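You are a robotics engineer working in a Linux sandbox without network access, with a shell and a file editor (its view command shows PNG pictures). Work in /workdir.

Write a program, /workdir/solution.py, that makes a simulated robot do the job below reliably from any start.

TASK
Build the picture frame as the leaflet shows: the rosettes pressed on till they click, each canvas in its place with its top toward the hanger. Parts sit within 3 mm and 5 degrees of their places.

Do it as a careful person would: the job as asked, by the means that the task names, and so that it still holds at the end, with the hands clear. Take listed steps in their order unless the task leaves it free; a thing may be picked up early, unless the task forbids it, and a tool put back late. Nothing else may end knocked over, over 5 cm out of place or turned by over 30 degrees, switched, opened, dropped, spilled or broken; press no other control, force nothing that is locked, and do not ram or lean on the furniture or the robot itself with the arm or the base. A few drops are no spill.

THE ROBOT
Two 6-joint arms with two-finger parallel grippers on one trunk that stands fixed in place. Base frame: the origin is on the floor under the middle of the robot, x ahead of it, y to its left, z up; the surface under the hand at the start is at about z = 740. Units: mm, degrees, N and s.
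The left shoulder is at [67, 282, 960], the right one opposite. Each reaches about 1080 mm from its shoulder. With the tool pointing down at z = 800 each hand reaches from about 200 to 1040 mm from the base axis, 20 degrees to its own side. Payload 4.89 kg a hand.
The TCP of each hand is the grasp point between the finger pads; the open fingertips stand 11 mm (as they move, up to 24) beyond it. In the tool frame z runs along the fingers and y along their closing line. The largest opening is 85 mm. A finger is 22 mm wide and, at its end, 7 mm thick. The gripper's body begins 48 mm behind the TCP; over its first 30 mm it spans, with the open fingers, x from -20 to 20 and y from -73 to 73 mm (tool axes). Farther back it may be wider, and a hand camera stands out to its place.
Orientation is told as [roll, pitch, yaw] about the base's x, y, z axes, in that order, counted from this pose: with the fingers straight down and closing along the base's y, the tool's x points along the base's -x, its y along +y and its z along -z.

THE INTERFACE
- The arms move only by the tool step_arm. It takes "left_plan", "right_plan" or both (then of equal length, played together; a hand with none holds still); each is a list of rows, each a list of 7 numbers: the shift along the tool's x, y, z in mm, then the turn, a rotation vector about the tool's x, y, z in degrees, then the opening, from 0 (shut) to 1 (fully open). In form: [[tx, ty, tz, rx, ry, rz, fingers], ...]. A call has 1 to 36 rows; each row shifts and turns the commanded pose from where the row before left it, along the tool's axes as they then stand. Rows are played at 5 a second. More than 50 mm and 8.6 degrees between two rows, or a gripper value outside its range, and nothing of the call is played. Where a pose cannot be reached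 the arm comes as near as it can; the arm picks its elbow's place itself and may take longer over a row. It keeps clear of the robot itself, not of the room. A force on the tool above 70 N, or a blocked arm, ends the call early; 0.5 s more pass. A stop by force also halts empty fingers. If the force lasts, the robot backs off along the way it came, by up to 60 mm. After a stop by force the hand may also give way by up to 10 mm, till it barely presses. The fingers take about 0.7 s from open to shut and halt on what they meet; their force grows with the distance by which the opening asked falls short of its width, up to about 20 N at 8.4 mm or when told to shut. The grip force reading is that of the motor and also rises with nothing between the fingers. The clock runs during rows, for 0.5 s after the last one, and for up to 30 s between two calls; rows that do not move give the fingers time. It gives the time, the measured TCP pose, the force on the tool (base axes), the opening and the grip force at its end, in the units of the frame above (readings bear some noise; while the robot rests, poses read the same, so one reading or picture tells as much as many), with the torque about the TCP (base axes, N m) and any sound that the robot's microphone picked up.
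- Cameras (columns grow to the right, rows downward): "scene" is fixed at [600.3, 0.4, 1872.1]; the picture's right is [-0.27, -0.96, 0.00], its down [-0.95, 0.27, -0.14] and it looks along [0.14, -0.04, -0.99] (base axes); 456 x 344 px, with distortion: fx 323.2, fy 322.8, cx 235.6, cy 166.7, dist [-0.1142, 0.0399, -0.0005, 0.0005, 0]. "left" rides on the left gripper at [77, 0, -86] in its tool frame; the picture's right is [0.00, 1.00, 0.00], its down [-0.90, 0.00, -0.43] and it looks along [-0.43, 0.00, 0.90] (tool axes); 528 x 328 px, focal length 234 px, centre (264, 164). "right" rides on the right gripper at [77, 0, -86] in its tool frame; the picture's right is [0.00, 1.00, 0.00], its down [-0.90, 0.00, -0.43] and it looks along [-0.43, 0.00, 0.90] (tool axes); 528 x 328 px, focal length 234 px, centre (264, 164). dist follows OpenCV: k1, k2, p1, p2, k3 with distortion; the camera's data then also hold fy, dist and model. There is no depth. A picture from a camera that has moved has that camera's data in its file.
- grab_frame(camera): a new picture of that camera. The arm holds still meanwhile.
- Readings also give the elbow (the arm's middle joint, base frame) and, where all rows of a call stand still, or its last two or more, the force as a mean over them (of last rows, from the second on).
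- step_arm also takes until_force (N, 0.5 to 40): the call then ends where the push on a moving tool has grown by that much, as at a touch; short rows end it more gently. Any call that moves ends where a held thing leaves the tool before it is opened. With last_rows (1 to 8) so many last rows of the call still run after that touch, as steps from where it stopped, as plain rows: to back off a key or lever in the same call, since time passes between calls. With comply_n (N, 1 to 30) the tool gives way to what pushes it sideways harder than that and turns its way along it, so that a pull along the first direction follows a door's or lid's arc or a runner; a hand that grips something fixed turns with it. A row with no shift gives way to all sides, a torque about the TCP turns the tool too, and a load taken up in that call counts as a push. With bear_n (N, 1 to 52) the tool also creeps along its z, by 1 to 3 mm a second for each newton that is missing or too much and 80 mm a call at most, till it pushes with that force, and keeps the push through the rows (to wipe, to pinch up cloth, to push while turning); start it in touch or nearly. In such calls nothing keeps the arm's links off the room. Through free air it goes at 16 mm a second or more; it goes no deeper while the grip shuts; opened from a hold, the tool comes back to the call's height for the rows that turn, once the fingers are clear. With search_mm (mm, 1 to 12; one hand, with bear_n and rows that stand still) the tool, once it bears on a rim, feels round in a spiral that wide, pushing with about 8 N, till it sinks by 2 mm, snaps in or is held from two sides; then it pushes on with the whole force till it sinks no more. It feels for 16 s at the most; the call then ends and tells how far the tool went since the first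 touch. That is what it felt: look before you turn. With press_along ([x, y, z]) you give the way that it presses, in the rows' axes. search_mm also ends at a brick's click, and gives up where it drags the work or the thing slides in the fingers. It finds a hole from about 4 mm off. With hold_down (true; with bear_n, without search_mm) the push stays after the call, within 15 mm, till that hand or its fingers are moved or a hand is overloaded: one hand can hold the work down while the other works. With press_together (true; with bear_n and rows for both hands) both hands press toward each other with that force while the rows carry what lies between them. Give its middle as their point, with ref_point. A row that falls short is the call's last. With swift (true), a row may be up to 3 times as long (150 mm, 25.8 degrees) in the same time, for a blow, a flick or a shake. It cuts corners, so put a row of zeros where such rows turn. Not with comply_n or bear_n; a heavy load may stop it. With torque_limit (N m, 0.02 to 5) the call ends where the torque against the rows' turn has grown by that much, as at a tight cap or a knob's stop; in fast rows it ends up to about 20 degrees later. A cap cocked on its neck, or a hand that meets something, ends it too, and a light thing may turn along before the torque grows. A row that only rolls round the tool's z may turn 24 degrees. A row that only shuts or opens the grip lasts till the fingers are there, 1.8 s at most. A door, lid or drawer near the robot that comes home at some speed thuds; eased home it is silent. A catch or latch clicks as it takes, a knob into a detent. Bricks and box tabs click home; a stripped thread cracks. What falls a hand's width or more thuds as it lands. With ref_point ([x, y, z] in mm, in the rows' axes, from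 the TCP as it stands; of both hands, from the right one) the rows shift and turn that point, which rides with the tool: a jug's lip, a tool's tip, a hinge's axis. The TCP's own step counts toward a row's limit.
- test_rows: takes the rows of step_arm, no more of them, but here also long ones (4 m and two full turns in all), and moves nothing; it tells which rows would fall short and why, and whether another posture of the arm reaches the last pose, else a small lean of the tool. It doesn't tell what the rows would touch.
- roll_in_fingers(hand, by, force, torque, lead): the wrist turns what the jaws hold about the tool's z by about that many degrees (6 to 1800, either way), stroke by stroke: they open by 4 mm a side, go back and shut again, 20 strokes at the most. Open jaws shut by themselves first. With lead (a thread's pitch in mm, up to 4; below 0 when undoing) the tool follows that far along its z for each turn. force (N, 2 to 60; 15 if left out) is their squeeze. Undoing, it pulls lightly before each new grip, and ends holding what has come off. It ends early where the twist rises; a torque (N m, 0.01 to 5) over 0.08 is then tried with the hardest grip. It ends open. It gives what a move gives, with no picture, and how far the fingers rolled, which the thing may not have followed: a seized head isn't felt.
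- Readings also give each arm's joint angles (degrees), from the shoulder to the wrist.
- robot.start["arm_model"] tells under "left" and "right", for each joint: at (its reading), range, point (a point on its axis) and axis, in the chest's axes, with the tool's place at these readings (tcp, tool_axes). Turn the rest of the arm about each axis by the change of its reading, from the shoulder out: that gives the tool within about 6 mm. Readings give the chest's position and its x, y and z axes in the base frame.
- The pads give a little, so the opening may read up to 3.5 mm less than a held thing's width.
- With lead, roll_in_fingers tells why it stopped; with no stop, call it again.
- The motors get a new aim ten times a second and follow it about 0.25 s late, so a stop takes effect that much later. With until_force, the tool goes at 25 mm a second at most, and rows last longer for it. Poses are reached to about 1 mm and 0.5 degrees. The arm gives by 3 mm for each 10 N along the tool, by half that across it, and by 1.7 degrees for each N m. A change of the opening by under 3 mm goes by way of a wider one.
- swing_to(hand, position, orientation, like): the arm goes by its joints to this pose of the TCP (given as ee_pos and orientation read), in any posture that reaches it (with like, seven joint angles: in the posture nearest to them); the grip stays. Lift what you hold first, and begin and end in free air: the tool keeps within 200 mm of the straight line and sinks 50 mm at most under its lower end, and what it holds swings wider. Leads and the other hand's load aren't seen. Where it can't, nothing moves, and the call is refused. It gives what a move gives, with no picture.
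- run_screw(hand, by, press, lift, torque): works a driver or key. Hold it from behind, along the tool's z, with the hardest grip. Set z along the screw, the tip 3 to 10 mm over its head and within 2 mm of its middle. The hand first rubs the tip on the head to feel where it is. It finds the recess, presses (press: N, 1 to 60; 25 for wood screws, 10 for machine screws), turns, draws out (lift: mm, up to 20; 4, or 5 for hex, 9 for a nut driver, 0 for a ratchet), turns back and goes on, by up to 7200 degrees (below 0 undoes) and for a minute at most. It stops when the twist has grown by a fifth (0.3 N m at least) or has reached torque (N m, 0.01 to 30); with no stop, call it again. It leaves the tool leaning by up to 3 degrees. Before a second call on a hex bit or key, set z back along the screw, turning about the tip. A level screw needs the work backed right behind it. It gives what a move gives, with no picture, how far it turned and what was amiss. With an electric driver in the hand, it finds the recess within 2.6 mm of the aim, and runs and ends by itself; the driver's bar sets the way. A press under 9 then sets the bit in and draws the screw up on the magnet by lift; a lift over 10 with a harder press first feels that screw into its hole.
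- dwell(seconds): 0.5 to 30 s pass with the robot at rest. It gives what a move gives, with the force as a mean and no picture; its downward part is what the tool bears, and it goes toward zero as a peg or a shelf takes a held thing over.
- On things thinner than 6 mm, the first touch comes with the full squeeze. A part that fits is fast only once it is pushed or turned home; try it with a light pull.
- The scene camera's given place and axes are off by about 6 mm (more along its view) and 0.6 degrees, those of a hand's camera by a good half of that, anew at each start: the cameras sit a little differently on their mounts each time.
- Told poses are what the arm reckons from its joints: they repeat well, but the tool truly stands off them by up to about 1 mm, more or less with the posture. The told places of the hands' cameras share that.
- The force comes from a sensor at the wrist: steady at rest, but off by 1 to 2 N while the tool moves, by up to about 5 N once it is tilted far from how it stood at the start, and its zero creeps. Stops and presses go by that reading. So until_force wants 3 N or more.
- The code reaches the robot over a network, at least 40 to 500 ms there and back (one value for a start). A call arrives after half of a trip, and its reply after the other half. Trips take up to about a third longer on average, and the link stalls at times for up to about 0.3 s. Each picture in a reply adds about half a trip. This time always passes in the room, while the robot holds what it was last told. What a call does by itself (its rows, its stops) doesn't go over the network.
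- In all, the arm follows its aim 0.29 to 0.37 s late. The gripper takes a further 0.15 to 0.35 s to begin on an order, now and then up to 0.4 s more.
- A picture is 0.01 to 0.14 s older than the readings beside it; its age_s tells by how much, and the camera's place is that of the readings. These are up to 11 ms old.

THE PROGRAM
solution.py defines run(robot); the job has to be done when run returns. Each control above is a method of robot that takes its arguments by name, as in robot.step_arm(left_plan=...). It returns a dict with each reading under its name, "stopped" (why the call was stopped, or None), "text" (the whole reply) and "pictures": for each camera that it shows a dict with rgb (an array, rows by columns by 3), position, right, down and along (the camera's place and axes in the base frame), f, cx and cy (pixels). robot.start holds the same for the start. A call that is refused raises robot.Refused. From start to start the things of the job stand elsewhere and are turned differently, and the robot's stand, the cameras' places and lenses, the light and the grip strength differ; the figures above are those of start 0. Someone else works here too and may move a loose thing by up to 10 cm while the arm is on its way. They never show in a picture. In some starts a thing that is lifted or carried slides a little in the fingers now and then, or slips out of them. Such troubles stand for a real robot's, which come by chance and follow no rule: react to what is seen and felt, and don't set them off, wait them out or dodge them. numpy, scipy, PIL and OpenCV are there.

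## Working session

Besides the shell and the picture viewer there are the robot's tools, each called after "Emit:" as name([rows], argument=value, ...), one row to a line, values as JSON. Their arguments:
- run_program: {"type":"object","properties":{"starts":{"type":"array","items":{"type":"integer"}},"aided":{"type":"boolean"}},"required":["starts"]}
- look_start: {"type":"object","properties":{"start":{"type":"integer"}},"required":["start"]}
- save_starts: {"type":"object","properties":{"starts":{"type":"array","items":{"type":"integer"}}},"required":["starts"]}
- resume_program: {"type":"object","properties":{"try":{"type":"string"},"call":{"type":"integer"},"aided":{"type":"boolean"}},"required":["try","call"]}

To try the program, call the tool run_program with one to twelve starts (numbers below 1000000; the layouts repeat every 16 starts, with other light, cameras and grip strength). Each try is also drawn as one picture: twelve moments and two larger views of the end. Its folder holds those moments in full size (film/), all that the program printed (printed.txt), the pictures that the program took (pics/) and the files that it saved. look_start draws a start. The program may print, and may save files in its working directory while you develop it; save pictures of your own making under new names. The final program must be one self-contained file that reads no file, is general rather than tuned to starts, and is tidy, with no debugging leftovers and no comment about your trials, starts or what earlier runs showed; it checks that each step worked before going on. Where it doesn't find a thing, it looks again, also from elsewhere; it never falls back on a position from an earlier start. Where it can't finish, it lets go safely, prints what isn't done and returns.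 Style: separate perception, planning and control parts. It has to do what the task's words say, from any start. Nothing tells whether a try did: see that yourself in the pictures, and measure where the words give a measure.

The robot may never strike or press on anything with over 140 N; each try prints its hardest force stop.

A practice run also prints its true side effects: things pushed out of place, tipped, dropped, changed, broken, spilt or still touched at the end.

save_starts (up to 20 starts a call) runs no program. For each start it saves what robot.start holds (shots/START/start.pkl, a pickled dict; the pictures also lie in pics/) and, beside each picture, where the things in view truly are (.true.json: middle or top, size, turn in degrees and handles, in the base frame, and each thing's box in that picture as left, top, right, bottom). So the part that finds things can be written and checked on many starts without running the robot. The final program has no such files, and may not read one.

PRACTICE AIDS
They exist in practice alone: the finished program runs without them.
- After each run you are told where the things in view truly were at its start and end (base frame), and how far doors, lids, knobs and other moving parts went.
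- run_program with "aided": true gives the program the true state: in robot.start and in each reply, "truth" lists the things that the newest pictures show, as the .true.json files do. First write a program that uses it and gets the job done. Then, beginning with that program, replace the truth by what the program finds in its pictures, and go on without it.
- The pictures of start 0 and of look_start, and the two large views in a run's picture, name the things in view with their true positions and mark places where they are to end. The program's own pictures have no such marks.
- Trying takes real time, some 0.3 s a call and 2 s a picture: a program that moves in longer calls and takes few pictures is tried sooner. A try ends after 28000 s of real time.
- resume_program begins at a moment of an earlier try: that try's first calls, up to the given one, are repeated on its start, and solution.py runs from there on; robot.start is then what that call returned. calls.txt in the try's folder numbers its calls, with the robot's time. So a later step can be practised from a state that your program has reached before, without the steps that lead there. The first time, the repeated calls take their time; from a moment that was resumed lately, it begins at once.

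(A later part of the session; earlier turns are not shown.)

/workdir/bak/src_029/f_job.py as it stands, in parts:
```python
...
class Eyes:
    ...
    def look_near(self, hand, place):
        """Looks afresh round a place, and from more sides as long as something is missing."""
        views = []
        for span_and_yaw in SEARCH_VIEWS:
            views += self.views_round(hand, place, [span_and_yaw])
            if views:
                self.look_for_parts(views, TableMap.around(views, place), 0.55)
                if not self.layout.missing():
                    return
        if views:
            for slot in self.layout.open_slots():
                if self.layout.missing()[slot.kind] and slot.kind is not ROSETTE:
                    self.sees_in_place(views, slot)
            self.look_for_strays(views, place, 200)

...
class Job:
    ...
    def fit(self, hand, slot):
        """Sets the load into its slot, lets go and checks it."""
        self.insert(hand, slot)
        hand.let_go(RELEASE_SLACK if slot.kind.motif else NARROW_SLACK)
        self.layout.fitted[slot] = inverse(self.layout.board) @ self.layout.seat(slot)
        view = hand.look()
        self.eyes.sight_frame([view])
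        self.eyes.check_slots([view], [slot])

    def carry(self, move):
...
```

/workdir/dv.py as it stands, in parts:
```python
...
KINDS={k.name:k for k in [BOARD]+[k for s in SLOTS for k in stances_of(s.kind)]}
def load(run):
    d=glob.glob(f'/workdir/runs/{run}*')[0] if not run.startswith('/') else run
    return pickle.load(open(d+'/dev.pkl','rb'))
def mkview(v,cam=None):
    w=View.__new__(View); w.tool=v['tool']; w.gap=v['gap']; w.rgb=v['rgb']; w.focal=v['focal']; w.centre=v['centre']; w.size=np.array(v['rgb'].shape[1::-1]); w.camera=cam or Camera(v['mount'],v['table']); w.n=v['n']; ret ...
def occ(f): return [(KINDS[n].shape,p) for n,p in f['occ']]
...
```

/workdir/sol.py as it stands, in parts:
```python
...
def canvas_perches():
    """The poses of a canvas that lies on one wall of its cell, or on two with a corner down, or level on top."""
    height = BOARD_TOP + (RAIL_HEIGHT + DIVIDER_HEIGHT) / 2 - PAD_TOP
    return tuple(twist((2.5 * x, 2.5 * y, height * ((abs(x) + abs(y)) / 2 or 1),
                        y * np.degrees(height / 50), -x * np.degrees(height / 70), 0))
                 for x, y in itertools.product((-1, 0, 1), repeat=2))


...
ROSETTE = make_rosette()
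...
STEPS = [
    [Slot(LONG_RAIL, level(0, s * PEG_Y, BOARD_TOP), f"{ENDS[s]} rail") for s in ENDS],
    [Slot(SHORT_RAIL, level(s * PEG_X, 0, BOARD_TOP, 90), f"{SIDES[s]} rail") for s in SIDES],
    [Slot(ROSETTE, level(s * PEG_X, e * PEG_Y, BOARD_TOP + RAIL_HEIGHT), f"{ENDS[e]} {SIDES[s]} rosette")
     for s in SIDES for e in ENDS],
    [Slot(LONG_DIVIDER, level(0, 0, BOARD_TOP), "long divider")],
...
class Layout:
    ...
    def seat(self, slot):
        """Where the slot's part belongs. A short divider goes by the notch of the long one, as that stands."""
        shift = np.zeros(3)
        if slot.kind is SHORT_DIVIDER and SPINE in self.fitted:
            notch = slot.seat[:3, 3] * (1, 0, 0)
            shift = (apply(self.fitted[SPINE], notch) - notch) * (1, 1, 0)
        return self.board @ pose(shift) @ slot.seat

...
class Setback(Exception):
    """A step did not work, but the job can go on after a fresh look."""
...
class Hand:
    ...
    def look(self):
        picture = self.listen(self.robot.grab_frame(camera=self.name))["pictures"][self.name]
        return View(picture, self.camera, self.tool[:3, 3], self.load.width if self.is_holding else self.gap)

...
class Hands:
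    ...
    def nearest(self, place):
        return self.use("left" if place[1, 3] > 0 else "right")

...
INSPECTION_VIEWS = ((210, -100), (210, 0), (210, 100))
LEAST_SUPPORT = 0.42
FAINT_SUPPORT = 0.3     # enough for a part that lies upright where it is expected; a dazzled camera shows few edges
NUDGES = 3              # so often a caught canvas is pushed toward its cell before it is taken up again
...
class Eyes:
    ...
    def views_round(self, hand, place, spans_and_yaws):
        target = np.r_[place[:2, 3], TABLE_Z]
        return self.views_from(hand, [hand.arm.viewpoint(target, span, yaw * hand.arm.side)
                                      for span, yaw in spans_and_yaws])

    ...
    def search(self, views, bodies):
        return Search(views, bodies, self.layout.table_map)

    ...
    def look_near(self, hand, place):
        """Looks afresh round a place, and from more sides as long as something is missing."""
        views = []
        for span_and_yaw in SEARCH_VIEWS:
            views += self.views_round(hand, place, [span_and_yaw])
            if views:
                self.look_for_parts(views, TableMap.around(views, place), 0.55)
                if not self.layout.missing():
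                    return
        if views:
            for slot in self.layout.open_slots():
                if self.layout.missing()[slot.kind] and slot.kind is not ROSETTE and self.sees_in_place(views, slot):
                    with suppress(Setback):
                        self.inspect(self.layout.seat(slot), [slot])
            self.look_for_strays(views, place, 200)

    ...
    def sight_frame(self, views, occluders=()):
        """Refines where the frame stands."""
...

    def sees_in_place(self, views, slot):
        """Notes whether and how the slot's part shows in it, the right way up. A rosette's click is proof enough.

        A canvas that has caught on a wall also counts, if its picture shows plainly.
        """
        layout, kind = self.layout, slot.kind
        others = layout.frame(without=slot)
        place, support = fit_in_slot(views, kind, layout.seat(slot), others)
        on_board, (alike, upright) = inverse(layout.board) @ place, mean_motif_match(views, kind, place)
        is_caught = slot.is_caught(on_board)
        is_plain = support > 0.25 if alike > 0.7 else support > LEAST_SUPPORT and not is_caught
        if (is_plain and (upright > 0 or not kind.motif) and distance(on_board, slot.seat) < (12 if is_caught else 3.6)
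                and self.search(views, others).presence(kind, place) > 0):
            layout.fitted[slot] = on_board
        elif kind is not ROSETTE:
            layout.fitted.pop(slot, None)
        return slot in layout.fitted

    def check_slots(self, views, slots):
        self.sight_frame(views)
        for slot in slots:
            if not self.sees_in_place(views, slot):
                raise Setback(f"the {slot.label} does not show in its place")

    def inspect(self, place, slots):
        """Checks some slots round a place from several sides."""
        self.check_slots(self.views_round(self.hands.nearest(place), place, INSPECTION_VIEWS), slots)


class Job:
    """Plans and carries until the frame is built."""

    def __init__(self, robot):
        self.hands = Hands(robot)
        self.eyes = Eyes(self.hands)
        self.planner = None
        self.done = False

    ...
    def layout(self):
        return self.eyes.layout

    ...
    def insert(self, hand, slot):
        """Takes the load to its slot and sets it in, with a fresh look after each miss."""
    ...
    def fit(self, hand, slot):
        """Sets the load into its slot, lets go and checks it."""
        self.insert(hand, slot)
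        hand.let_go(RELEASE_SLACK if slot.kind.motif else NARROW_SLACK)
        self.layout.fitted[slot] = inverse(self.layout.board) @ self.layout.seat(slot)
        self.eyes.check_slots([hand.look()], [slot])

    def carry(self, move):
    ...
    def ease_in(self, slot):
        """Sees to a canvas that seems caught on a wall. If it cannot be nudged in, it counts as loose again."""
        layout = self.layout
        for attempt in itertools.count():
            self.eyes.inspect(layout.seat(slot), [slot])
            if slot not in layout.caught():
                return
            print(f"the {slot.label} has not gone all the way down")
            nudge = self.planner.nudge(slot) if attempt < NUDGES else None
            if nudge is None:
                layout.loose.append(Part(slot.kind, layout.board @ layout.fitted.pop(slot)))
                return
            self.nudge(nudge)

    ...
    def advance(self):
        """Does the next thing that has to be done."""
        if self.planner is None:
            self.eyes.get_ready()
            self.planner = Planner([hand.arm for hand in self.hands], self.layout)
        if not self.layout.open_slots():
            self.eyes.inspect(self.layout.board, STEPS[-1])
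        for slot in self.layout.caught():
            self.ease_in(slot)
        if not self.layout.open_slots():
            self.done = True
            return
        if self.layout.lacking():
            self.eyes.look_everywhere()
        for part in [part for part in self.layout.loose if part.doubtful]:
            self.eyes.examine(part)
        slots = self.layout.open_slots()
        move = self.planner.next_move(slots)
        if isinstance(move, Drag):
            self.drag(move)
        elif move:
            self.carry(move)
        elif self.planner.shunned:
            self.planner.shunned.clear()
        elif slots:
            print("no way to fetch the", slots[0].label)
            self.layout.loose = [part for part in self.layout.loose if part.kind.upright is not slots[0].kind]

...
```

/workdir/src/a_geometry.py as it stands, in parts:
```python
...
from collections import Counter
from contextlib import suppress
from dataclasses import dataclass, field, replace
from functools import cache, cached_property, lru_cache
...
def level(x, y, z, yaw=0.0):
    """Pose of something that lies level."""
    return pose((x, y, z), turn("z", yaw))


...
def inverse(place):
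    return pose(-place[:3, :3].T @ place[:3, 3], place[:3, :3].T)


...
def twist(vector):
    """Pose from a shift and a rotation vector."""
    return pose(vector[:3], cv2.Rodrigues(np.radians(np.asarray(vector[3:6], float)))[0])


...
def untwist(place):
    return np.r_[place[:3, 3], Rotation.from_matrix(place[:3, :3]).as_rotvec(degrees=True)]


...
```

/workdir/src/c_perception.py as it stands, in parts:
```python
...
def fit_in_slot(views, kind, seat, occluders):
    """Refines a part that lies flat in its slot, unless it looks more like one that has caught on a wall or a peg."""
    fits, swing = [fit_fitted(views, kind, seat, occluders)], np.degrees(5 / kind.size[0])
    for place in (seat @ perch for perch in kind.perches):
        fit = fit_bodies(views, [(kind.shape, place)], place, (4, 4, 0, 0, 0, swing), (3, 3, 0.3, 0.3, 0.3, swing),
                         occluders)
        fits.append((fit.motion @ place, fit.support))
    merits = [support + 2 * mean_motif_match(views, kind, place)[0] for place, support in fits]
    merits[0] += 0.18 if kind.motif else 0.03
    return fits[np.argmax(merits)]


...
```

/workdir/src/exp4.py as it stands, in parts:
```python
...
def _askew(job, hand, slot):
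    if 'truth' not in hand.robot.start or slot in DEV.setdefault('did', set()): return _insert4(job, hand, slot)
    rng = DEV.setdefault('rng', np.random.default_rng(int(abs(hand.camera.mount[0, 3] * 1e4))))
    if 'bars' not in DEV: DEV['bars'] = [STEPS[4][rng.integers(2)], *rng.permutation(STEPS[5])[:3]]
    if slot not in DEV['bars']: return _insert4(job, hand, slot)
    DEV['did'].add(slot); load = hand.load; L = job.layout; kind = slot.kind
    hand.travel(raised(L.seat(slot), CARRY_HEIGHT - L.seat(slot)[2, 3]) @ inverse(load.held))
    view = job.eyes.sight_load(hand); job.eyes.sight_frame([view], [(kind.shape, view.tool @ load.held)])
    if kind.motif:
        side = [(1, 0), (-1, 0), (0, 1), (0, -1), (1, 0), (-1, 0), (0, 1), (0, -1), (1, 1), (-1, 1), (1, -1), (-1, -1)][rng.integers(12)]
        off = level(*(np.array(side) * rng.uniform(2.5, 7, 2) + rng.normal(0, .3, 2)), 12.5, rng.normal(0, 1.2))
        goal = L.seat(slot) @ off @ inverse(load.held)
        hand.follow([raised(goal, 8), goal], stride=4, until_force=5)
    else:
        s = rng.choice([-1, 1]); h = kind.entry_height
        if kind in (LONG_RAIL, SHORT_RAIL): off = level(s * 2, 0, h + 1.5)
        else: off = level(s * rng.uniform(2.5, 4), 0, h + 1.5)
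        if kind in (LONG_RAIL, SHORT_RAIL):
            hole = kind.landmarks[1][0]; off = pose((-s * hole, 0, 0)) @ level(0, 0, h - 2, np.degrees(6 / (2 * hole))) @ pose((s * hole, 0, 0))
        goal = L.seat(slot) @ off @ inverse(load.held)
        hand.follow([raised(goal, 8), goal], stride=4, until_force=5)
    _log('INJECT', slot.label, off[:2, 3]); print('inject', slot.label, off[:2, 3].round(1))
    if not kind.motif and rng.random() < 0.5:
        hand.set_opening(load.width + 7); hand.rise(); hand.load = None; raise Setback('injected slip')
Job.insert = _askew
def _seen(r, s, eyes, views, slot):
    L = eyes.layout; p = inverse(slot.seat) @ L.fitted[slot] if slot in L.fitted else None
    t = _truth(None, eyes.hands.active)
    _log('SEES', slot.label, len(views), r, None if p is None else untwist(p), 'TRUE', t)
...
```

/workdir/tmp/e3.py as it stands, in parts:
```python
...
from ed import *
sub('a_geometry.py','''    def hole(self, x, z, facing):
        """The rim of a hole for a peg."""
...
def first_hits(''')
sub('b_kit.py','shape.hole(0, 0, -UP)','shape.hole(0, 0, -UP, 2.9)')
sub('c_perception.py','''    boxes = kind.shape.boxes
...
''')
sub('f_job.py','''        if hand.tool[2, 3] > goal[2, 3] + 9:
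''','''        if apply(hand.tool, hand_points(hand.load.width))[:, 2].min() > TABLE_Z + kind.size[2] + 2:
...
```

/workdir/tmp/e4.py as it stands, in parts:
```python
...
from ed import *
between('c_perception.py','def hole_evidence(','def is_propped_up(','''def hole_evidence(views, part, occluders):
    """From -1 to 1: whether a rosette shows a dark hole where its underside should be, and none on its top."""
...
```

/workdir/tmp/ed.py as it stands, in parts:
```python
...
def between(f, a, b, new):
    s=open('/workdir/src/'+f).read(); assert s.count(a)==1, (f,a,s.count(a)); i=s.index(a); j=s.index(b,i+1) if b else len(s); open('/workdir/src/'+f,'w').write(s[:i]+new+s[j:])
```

View /workdir/runs/031_start52/film.png

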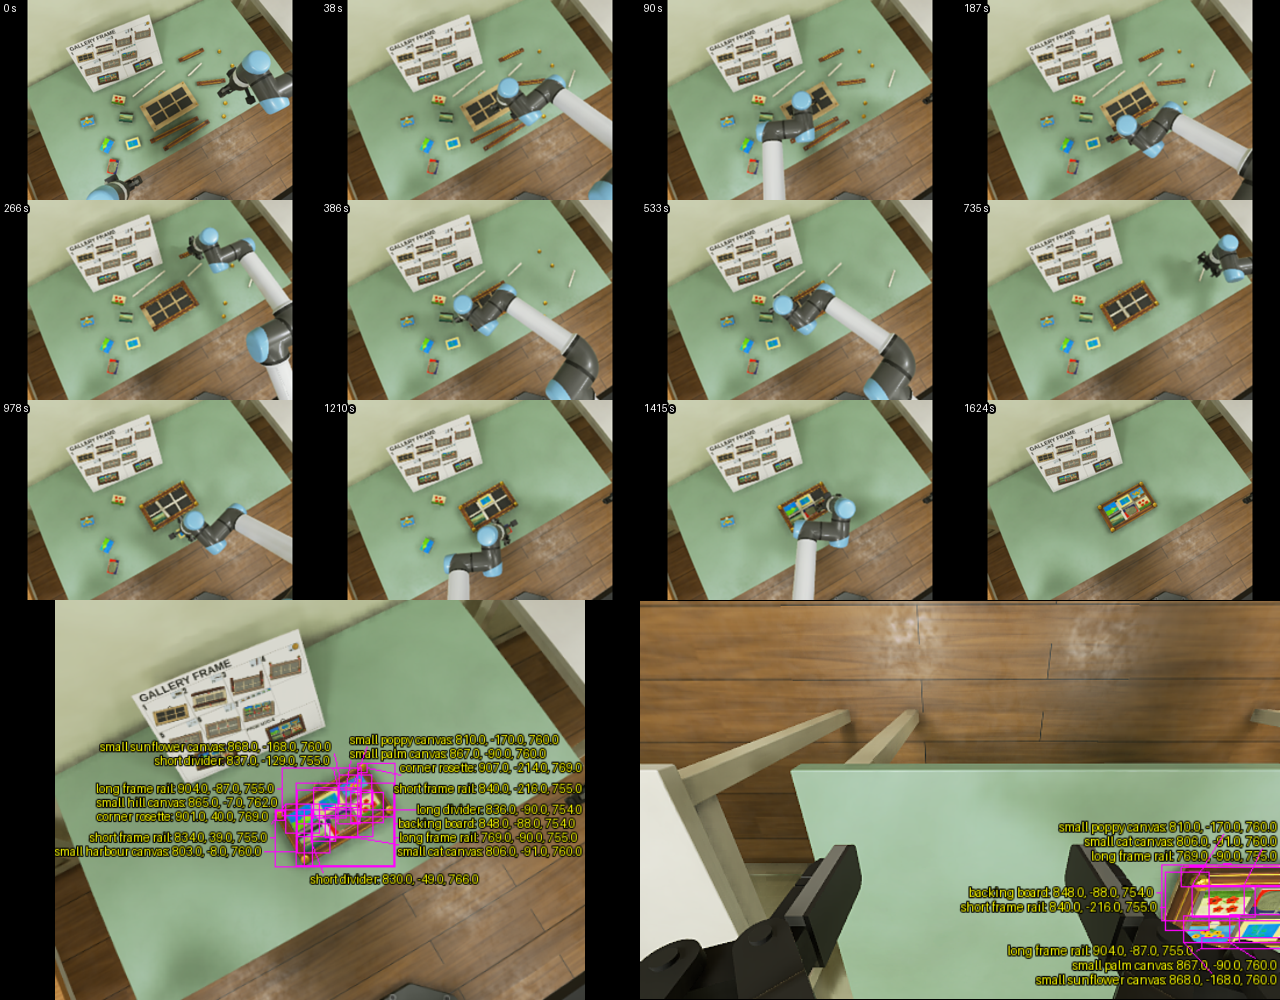

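```bash
cd /workdir && for s in 224 57 49 50 51 52 54 61; do echo == $s; grep -h "fitted \(long\|short\)\|SEES.*\(rail\|divider\)\|INJECT.*divider" runs/031_start$s/log.txt | awk '/fitted/{l=$0; next} /INJECT/{print; next} {if ($0 !~ / 1 True/ || $0 ~ /short div.,/) print l "\n     " $0}' | cut -c1-150 | sed 's/ \+/ /g; s/moved.*//; s/\.0\([],]\)/\1/g' | paste -sd' ' | sed 's/ \(\[[0-9]*\] \(fitted\|INJECT\)\)/\n\1/g'; done; echo; grep "SEES.*canvas\|INJECT\|SETBACK\|CARRY" runs/031_start50/log.txt | awk '/INJECT poppy/{f=1} f' | cut -c1-190 | sed 's/ \+/ /g; s/small //g; s/\.0\([],]\)/\1/g' | head -12;  grep "SEES.*canvas\|INJECT\|SETBACK\|CARRY\|STRAY" runs/031_start57/log.txt | awk '/INJECT poppy/{f=1} f' | cut -c1-190 | sed 's/ \+/ /g; s/small //g; s/\.0\([],]\)/\1/g' | head -8
```

```text
== 224
[116] fitted short rail [43] sup 0.72   [116] SEES left rail 1 False None TRUE []
[123] fitted short rail [44, 45, 46] sup 0.70   [123] SEES left rail 3 True [-0.86 0.32 -0.04 -0. 0. -0.02] TRUE []
[130] fitted short rail [47, 48, 49] sup 0.91   [130] SEES left rail 3 True [-0.06 0.27 -0.07 0. 0. -0.03] TRUE []
== 57
[215] INJECT right short divider [-3.89 0. ]
[218] fitted short divider [68] sup 0.99   [218] SEES right short divider 1 True [-2.23 1.66 0. 0. 0. 0.65] TRUE [('short div', [838, 18, 763], 6)]
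[262] fitted short divider [81] sup 1.00   [262] SEES left short divider 1 True [ 0.2 -0.01 -0. 0. -0. 0.04] TRUE [('short div', [838, 16, 763], 13)]
== 49
[257] INJECT left short divider [3.23 0. ]
[260] fitted short divider [79] sup 0.90   [260] SEES left short divider 1 False None TRUE [('short div', [847, 48, 762], 7)]
[266] fitted short divider [80, 81, 82] sup 0.49   [266] SEES left short divider 3 False None TRUE [('short div', [847, 48, 762], 7)]
== 50

== 51
[66] fitted long rail [28] sup 0.76   [66] SEES bottom rail 1 False None TRUE []
[72] fitted long rail [29, 30, 31] sup 0.75   [72] SEES bottom rail 3 True [ 0.42 0.23 0. -0. -0. 0.06] TRUE []
[79] fitted long rail [32, 33, 34] sup 0.82   [79] SEES bottom rail 3 True [ 0.12 0.28 -0. 0. -0. 0.04] TRUE []
[246] INJECT right short divider [3.7 0. ]
[249] fitted short divider [80] sup 0.63   [249] SEES right short divider 1 False None TRUE [('short div', [845, -41, 761], 7)]
[255] fitted short divider [81, 82, 83] sup 0.14   [255] SEES left short divider 3 False None TRUE [('short div', [845, -41, 761], 7)]
[255] fitted short divider [81, 82, 83] sup 0.35   [255] SEES right short divider 3 False None TRUE [('short div', [845, -41, 761], 7)]
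[279] fitted short divider [91] sup 1.00   [279] SEES right short divider 1 False None TRUE []
[285] fitted short divider [92, 93, 94] sup 0.51   [285] SEES left short divider 3 False None TRUE []
[285] fitted short divider [92, 93, 94] sup 0.53   [285] SEES right short divider 3 True [0.23 0.31 0. 0. 0. 0.3 ] TRUE []
[291] fitted short divider [95, 96, 97] sup 0.72   [291] SEES right short divider 3 True [ 0.27 0.48 0. 0. -0. 0.31] TRUE []
== 52
[143] fitted short rail [47, 48, 49] sup 0.15   [143] SEES left rail 3 False None TRUE [('short fra', [882, -290, 754], 8)]
[293] INJECT left short divider [-2.72 0. ]
[301] fitted short divider [94, 95, 96] sup 0.42   [301] SEES left short divider 3 True [-1.34 -2.12 0.01 0. -0. 1.62] TRUE [('short div', [835, -62, 764], 50)]
[307] fitted short divider [97, 98, 99] sup 0.46   [307] SEES left short divider 3 True [-0.78 -3.04 0.01 0. -0. 1.43] TRUE [('short div', [835, -62, 764], 50)]
[340] fitted short divider [110] sup 1.00   [340] SEES right short divider 1 True [ 0.24 -0.31 0. 0. -0. -0.34] TRUE [('short div', [835, -63, 764], 51)]
== 54
[271] INJECT left short divider [2.59 0. ]
[279] fitted short divider [83, 84, 85] sup 0.49   [279] SEES left short divider 3 False None TRUE [('short div', [837, 67, 762], 7)]
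== 61
[87] fitted long rail [33] sup 0.47   [87] SEES top rail 1 False None TRUE []
[93] fitted long rail [34, 35, 36] sup 0.56   [93] SEES top rail 3 True [-0.75 -0.42 -0. -0. 0. 0.14] TRUE []
[99] fitted long rail [37, 38, 39] sup 0.72   [99] SEES top rail 3 True [-0.43 -0.15 -0.01 0. 0. 0.09] TRUE []
[269] INJECT left short divider [-3.53 0. ]
[272] fitted short divider [85] sup 0.68   [272] SEES left short divider 1 False None TRUE [('short div', [856, 20, 762], 7)]
[278] fitted short divider [86, 87, 88] sup 0.47   [278] SEES left short divider 3 False None TRUE [('short div', [856, 20, 762], 7)]

[399] INJECT poppy canvas [-4.7 -0.53]
[402] SEES poppy canvas 1 True [ 0.56 0.37 0. -0. -0. -2.2 ] TRUE [('pop', [812, 33, 765], 9)]
[402] CARRY sunflower canvas [931.77 569.22] left x0 yaw0 lean0 side0 w50 slack 14.0 -> sunflower canvas cost 0.27 real 1209s
[435] SETBACK the sunflower canvas does not go in
[444] CARRY sunflower canvas [ 780. -120.] left x0 yaw180 lean0 side0 w50 slack 14.0 -> sunflower canvas cost 0.09 real 1361s
[477] SETBACK the sunflower canvas does not go in
[486] CARRY sunflower canvas [ 780. -120.] left x2 yaw0 lean-7 side0 w50 slack 14.0 -> sunflower canvas cost 0.16 real 1502s
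[501] SEES sunflower canvas 1 True [-1.09 -0.13 -0.01 0. 0. 0.11] TRUE [('pop', [810, 29, 765], 8)]
[501] CARRY harbour canvas [1057.64 354.74] left x-8 yaw0 lean30 side0 w50 slack 14.0 -> harbour canvas cost 1.30 real 1542s
[519] SEES harbour canvas 1 True [ 0.87 -0.31 0. -0. -0. 0.35] TRUE [('short div', [841, 66, 755], 4), ('short div', [842, 145, 755], 9), ('pop', [810, 27, 765.
[525] SEES hill canvas 3 True [-1.39 0.78 -0.01 -0. -0. -0.16] TRUE [('short div', [841, 66, 755], 4), ('short div', [842, 145, 755], 9), ('pop', [810, 27, 765],
[525] SEES palm canvas 3 True [ 1.5 0.94 -0.03 -0. 0. 0.04] TRUE [('short div', [841, 66, 755], 4), ('short div', [842, 145, 755], 9), ('pop', [810, 27, 765],
[332] INJECT poppy canvas [ 0.26 -6.92]
[335] SEES poppy canvas 1 False None TRUE [('short div', [840, 16, 762], 7)]
[335] SETBACK the poppy canvas does not show in its place
[341] SEES poppy canvas 3 False None TRUE [('short div', [840, 16, 762], 7)]
[341] STRAY poppy canvas [106, 107, 108] [('poppy canvas', array([802.46, -25.08, 762.05]), -91, 'tilt', 0, 1.01), ('poppy canvas', array([802.46, -25.08, 762.05]), -91, 'tilt', 0, 1.02)]
[348] CARRY poppy canvas [803.01 -25.33] left x0 yaw180 lean0 side0 w50 slack 14.0 -> poppy canvas cost 0.00 real 1098s
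[364] SEES poppy canvas 1 True [ 0.44 -1.08 -0. -0. 0. -0.17] TRUE []
[364] CARRY cat canvas [992.84 398.78] left x-2 yaw0 lean7 side0 w50 slack 14.0 -> cat canvas cost 0.27 real 1149s
```

```bash
cd /workdir && python3 - <<'E'
import sys; sys.path.insert(0,'tmp'); from ed import *
sub('c_perception.py','merits[0] += 0.18 if kind.motif else 0.03','merits[0] += 0.18 if kind.motif else 0.12')
sub('c_perception.py','place, (4, 4, 0, 0, 0, swing), (3, 3','place, (5, 5, 0, 0, 0, swing), (3, 3')
sub('b_kit.py','twist((2.5 * x, 2.5 * y, height','twist((4 * x, 4 * y, height')
sub('a_geometry.py','from contextlib import suppress\n','')
sub('f_job.py',''' and slot.kind is not ROSETTE and self.sees_in_place(views, slot):
                    with suppress(Setback):
                        self.inspect(self.layout.seat(slot), [slot])
''',''' and slot.kind is not ROSETTE:
                    self.look_into(views, slot)
''')
sub('f_job.py','def sees_in_place(self, views, slot):','def sees_in_place(self, views, slot, least_support=LEAST_SUPPORT):')
sub('f_job.py','else support > LEAST_SUPPORT and not is_caught','else support > least_support and not is_caught')
sub('f_job.py','''FAINT_SUPPORT = 0.3 ''','''CLEAR_SUPPORT = 0.66    # for a part that has not been felt to go into its slot
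FAINT_SUPPORT = 0.3 ''')
between('f_job.py','    def check_slots(','class Job:','''    def check_slots(self, views, slots):
        for slot in slots:
            if not self.sees_in_place(views, slot):
                raise Setback(f"the {slot.label} does not show in its place")

    def inspection(self, place):
        """Views of a place in the frame from several sides. The frame's pose is refined by them."""
        views = self.views_round(self.hands.nearest(place), place, INSPECTION_VIEWS)
        self.sight_frame(views)
        return views

    def look_into(self, views, slot):
        """Notes a part that seems to have slipped into its slot, if a closer look leaves no doubt of it."""
        if self.sees_in_place(views, slot):
            del self.layout.fitted[slot]
            self.sees_in_place(self.inspection(self.layout.seat(slot)), slot, CLEAR_SUPPORT)


''')
sub('f_job.py','''        self.eyes.check_slots([hand.look()], [slot])
''','''        view = hand.look()
        self.eyes.sight_frame([view])
        self.eyes.check_slots([view], [slot])
''')
sub('f_job.py','self.eyes.inspect(layout.seat(slot), [slot])','self.eyes.check_slots(self.eyes.inspection(layout.seat(slot)), [slot])')
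sub('f_job.py','self.eyes.inspect(self.layout.board, STEPS[-1])','self.eyes.check_slots(self.eyes.inspection(self.layout.board), STEPS[-1])')
s=open('src/exp4.py').read()
s=s.replace("DEV['bars'] = [STEPS[4][rng.integers(2)], *rng.permutation(STEPS[5])[:3]]","DEV['bars'] = [STEPS[4][rng.integers(2)], STEPS[rng.choice([0, 1, 3, 3])][0], *rng.permutation(STEPS[5])[:2]]")
s=s.replace("off = level(s * rng.uniform(2.5, 4), 0, h + 1.5)","off = level(s * rng.uniform(0, 4), rng.normal(0, 1), h + 1.5, rng.normal(0, .7))")
s=s.replace("if not kind.motif and rng.random() < 0.5:","if not kind.motif or rng.random() < 0.5:")
s=s.replace("load.width + 7","load.width + (3 if kind.motif else 7)")
s=s.replace("def _seen(r, s, eyes, views, slot):","def _seen(r, s, eyes, views, slot, *a):")
open('src/exp4.py','w').write(s)
E
./build.sh src/dev.py src/exp4.py && python3 -c "import solution" && awk 'length>120' sol.py | head; python3 tmp/unused.py
cat > tmp/tilt5.py <<'E'
import sys; sys.path.insert(0,'/workdir')
from dv import *
np.set_printoptions(precision=1,suppress=True,linewidth=200)
import re
bad=0;n=0
for d in sorted(glob.glob('/workdir/runs/031_*')+glob.glob('/workdir/runs/026_*'))[int(sys.argv[1])::2]:
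    D=load(d); log=open(d+'/log.txt').read()
    for v in D['views'][:-3]:
        fs=[f for f in v['fits'] if f['what']=='fitted' and f['kind']!='rosette']
        if len(fs)==1 and re.search(r'fitted [a-z ]+\[%d\]'%v['n'],log):
            f=fs[0]; k=KINDS[f['kind']]; p,s=fit_in_slot([mkview(v)],k,f['before'],occ(f)); m=untwist(inverse(f['before'])@p); n+=1
            t=re.search(r'fitted [a-z ]+\[%d\].*?SEES[^\n]*TRUE ([^\n]*)'%v['n'],log,re.S); t=t.group(1) if t else ''
            if m[2]>2.5 or k.name[:3] in t.replace('small ','') and k.motif: print(d[-6:],v['n'],k.name[:10],m,round(s,2),re.sub(r'\.0|small | ','',t)[-60:])
print(n)
E
(OMP_NUM_THREADS=1 python3 tmp/tilt5.py 0 > tmp/o0 & OMP_NUM_THREADS=1 python3 tmp/tilt5.py 1 > tmp/o1; wait); cat tmp/o0 tmp/o1
```

```text
never read: ['_', '__iter__']
undefined: []
art224 98 harbour ca [-5.8  1.1  5.3 -0.2  9.4 -1.7] 0.91 [('har',[866,34,766],10)]
art224 108 cat canvas [ 8.7  7.9 13.  11.9 -8.6 -1.5] 0.43 []
art224 126 poppy canv [ 4.5 -0.1  4.9 -0.  -8.8  1.6] 0.85 [('pop',[864,-133,766],9)]
tart50 97 hill canva [ 4.6 -4.1  9.7  0.2  0.3  1.2] 0.93 []
tart50 110 palm canva [ 0.7  4.9  5.1 12.6 -0.6  0.5] 0.88 [('pal',[875,107,766],14)]
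tart50 125 poppy canv [ 0.6  0.4  0.  -0.  -0.  -2.2] 0.67 [('pop',[812,33,765],9)]
tart52 194 cat canvas [-0.4 -0.7 -0.  -0.  -0.  -0.7] 0.74 5],6),('shortdiv',[830,-48,765],90),('cat',[806,-90,761],2)]
tart52 203 poppy canv [ 0.1 -3.9 10.1 -1.  -0.   0.5] 0.93 ('shortdiv',[837,-129,755],3),('shortdiv',[830,-49,766],90)]
tart52 216 sunflower  [ 1.   4.4  9.3 12.   8.3 -3.1] 0.87 ,2),('shortdiv',[830,-49,766],90),('sun',[871,-169,770],16)]
tart57 85 hill canva [-2.8  5.2 11.5 11.2  8.5 -2.1] 0.72 [('shortdiv',[838,16,763],13),('hil',[877,136,766],14)]
tart57 105 poppy canv [ -0.3 -10.2  11.3 -11.1   7.8  -0.7] 0.53 [('shortdiv',[840,16,762],7)]
tart57 120 cat canvas [ 1.7 -3.8  9.4  0.  -0.1 -1.3] 0.81 [('shortdiv',[840,17,760],6),('cat',[807,56,773],4)]
125
art207 104 harbour ca [ -1.9  -2.6   5.9 -11.   -0.    0.2] 0.79 
tart49 104 harbour ca [-5.8  0.   4.6 -0.3  9.2 -0.6] 0.97 [('har',[815,94,766],10)]
tart49 119 cat canvas [-1.5  4.7  5.4 11.4  0.9  0.3] 0.76 755],3),('shortdiv',[843,50,755],4),('cat',[816,11,765],13)]
tart49 136 sunflower  [ 2.9  0.6  4.8  0.5 -8.6  0.3] 0.74 []
tart51 80 short divi [ 2.   0.1  7.4  0.1 -7.1 -0. ] 1.0 [('shortdiv',[845,-41,761],7)]
tart51 113 hill canva [-5.   2.1  9.9 -0.1 -0.   0.2] 0.97 []
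tart51 123 poppy canv [-4.8 -0.3  5.6  0.   8.9  1.4] 0.75 [('pop',[814,-78,765],9)]
tart51 133 palm canva [-4.3  0.6  4.3  0.   8.4 -0. ] 0.96 [('pal',[875,1,765],9)]
tart54 99 harbour ca [-5.4 -0.4  5.2  0.1  9.6 -0.1] 0.74 [('har',[805,112,766],10)]
tart54 121 cat canvas [ 0.2  2.5  4.8 12.2 -0.8  2.1] 0.77 [('cat',[805,26,765],8)]
tart54 131 poppy canv [-2.3  6.6 10.2  0.1  0.3  0.5] 0.92 []
tart61 85 short divi [-2.8 -0.1  7.1 -0.   7.3 -0. ] 1.0 [('shortdiv',[856,20,762],7)]
tart61 100 cat canvas [ 1.5  5.3  9.7 -0.1  0.3 -1.7] 0.91 []
tart61 115 hill canva [-2.2  7.7 10.9 11.1  8.4  1.6] 0.77 [('hil',[894,60,766],14)]
tart61 138 poppy canv [  7.2  -5.1  10.3 -11.3  -8.8  -2.8] 0.7 [('pop',[823,-104,771],16)]
127
```

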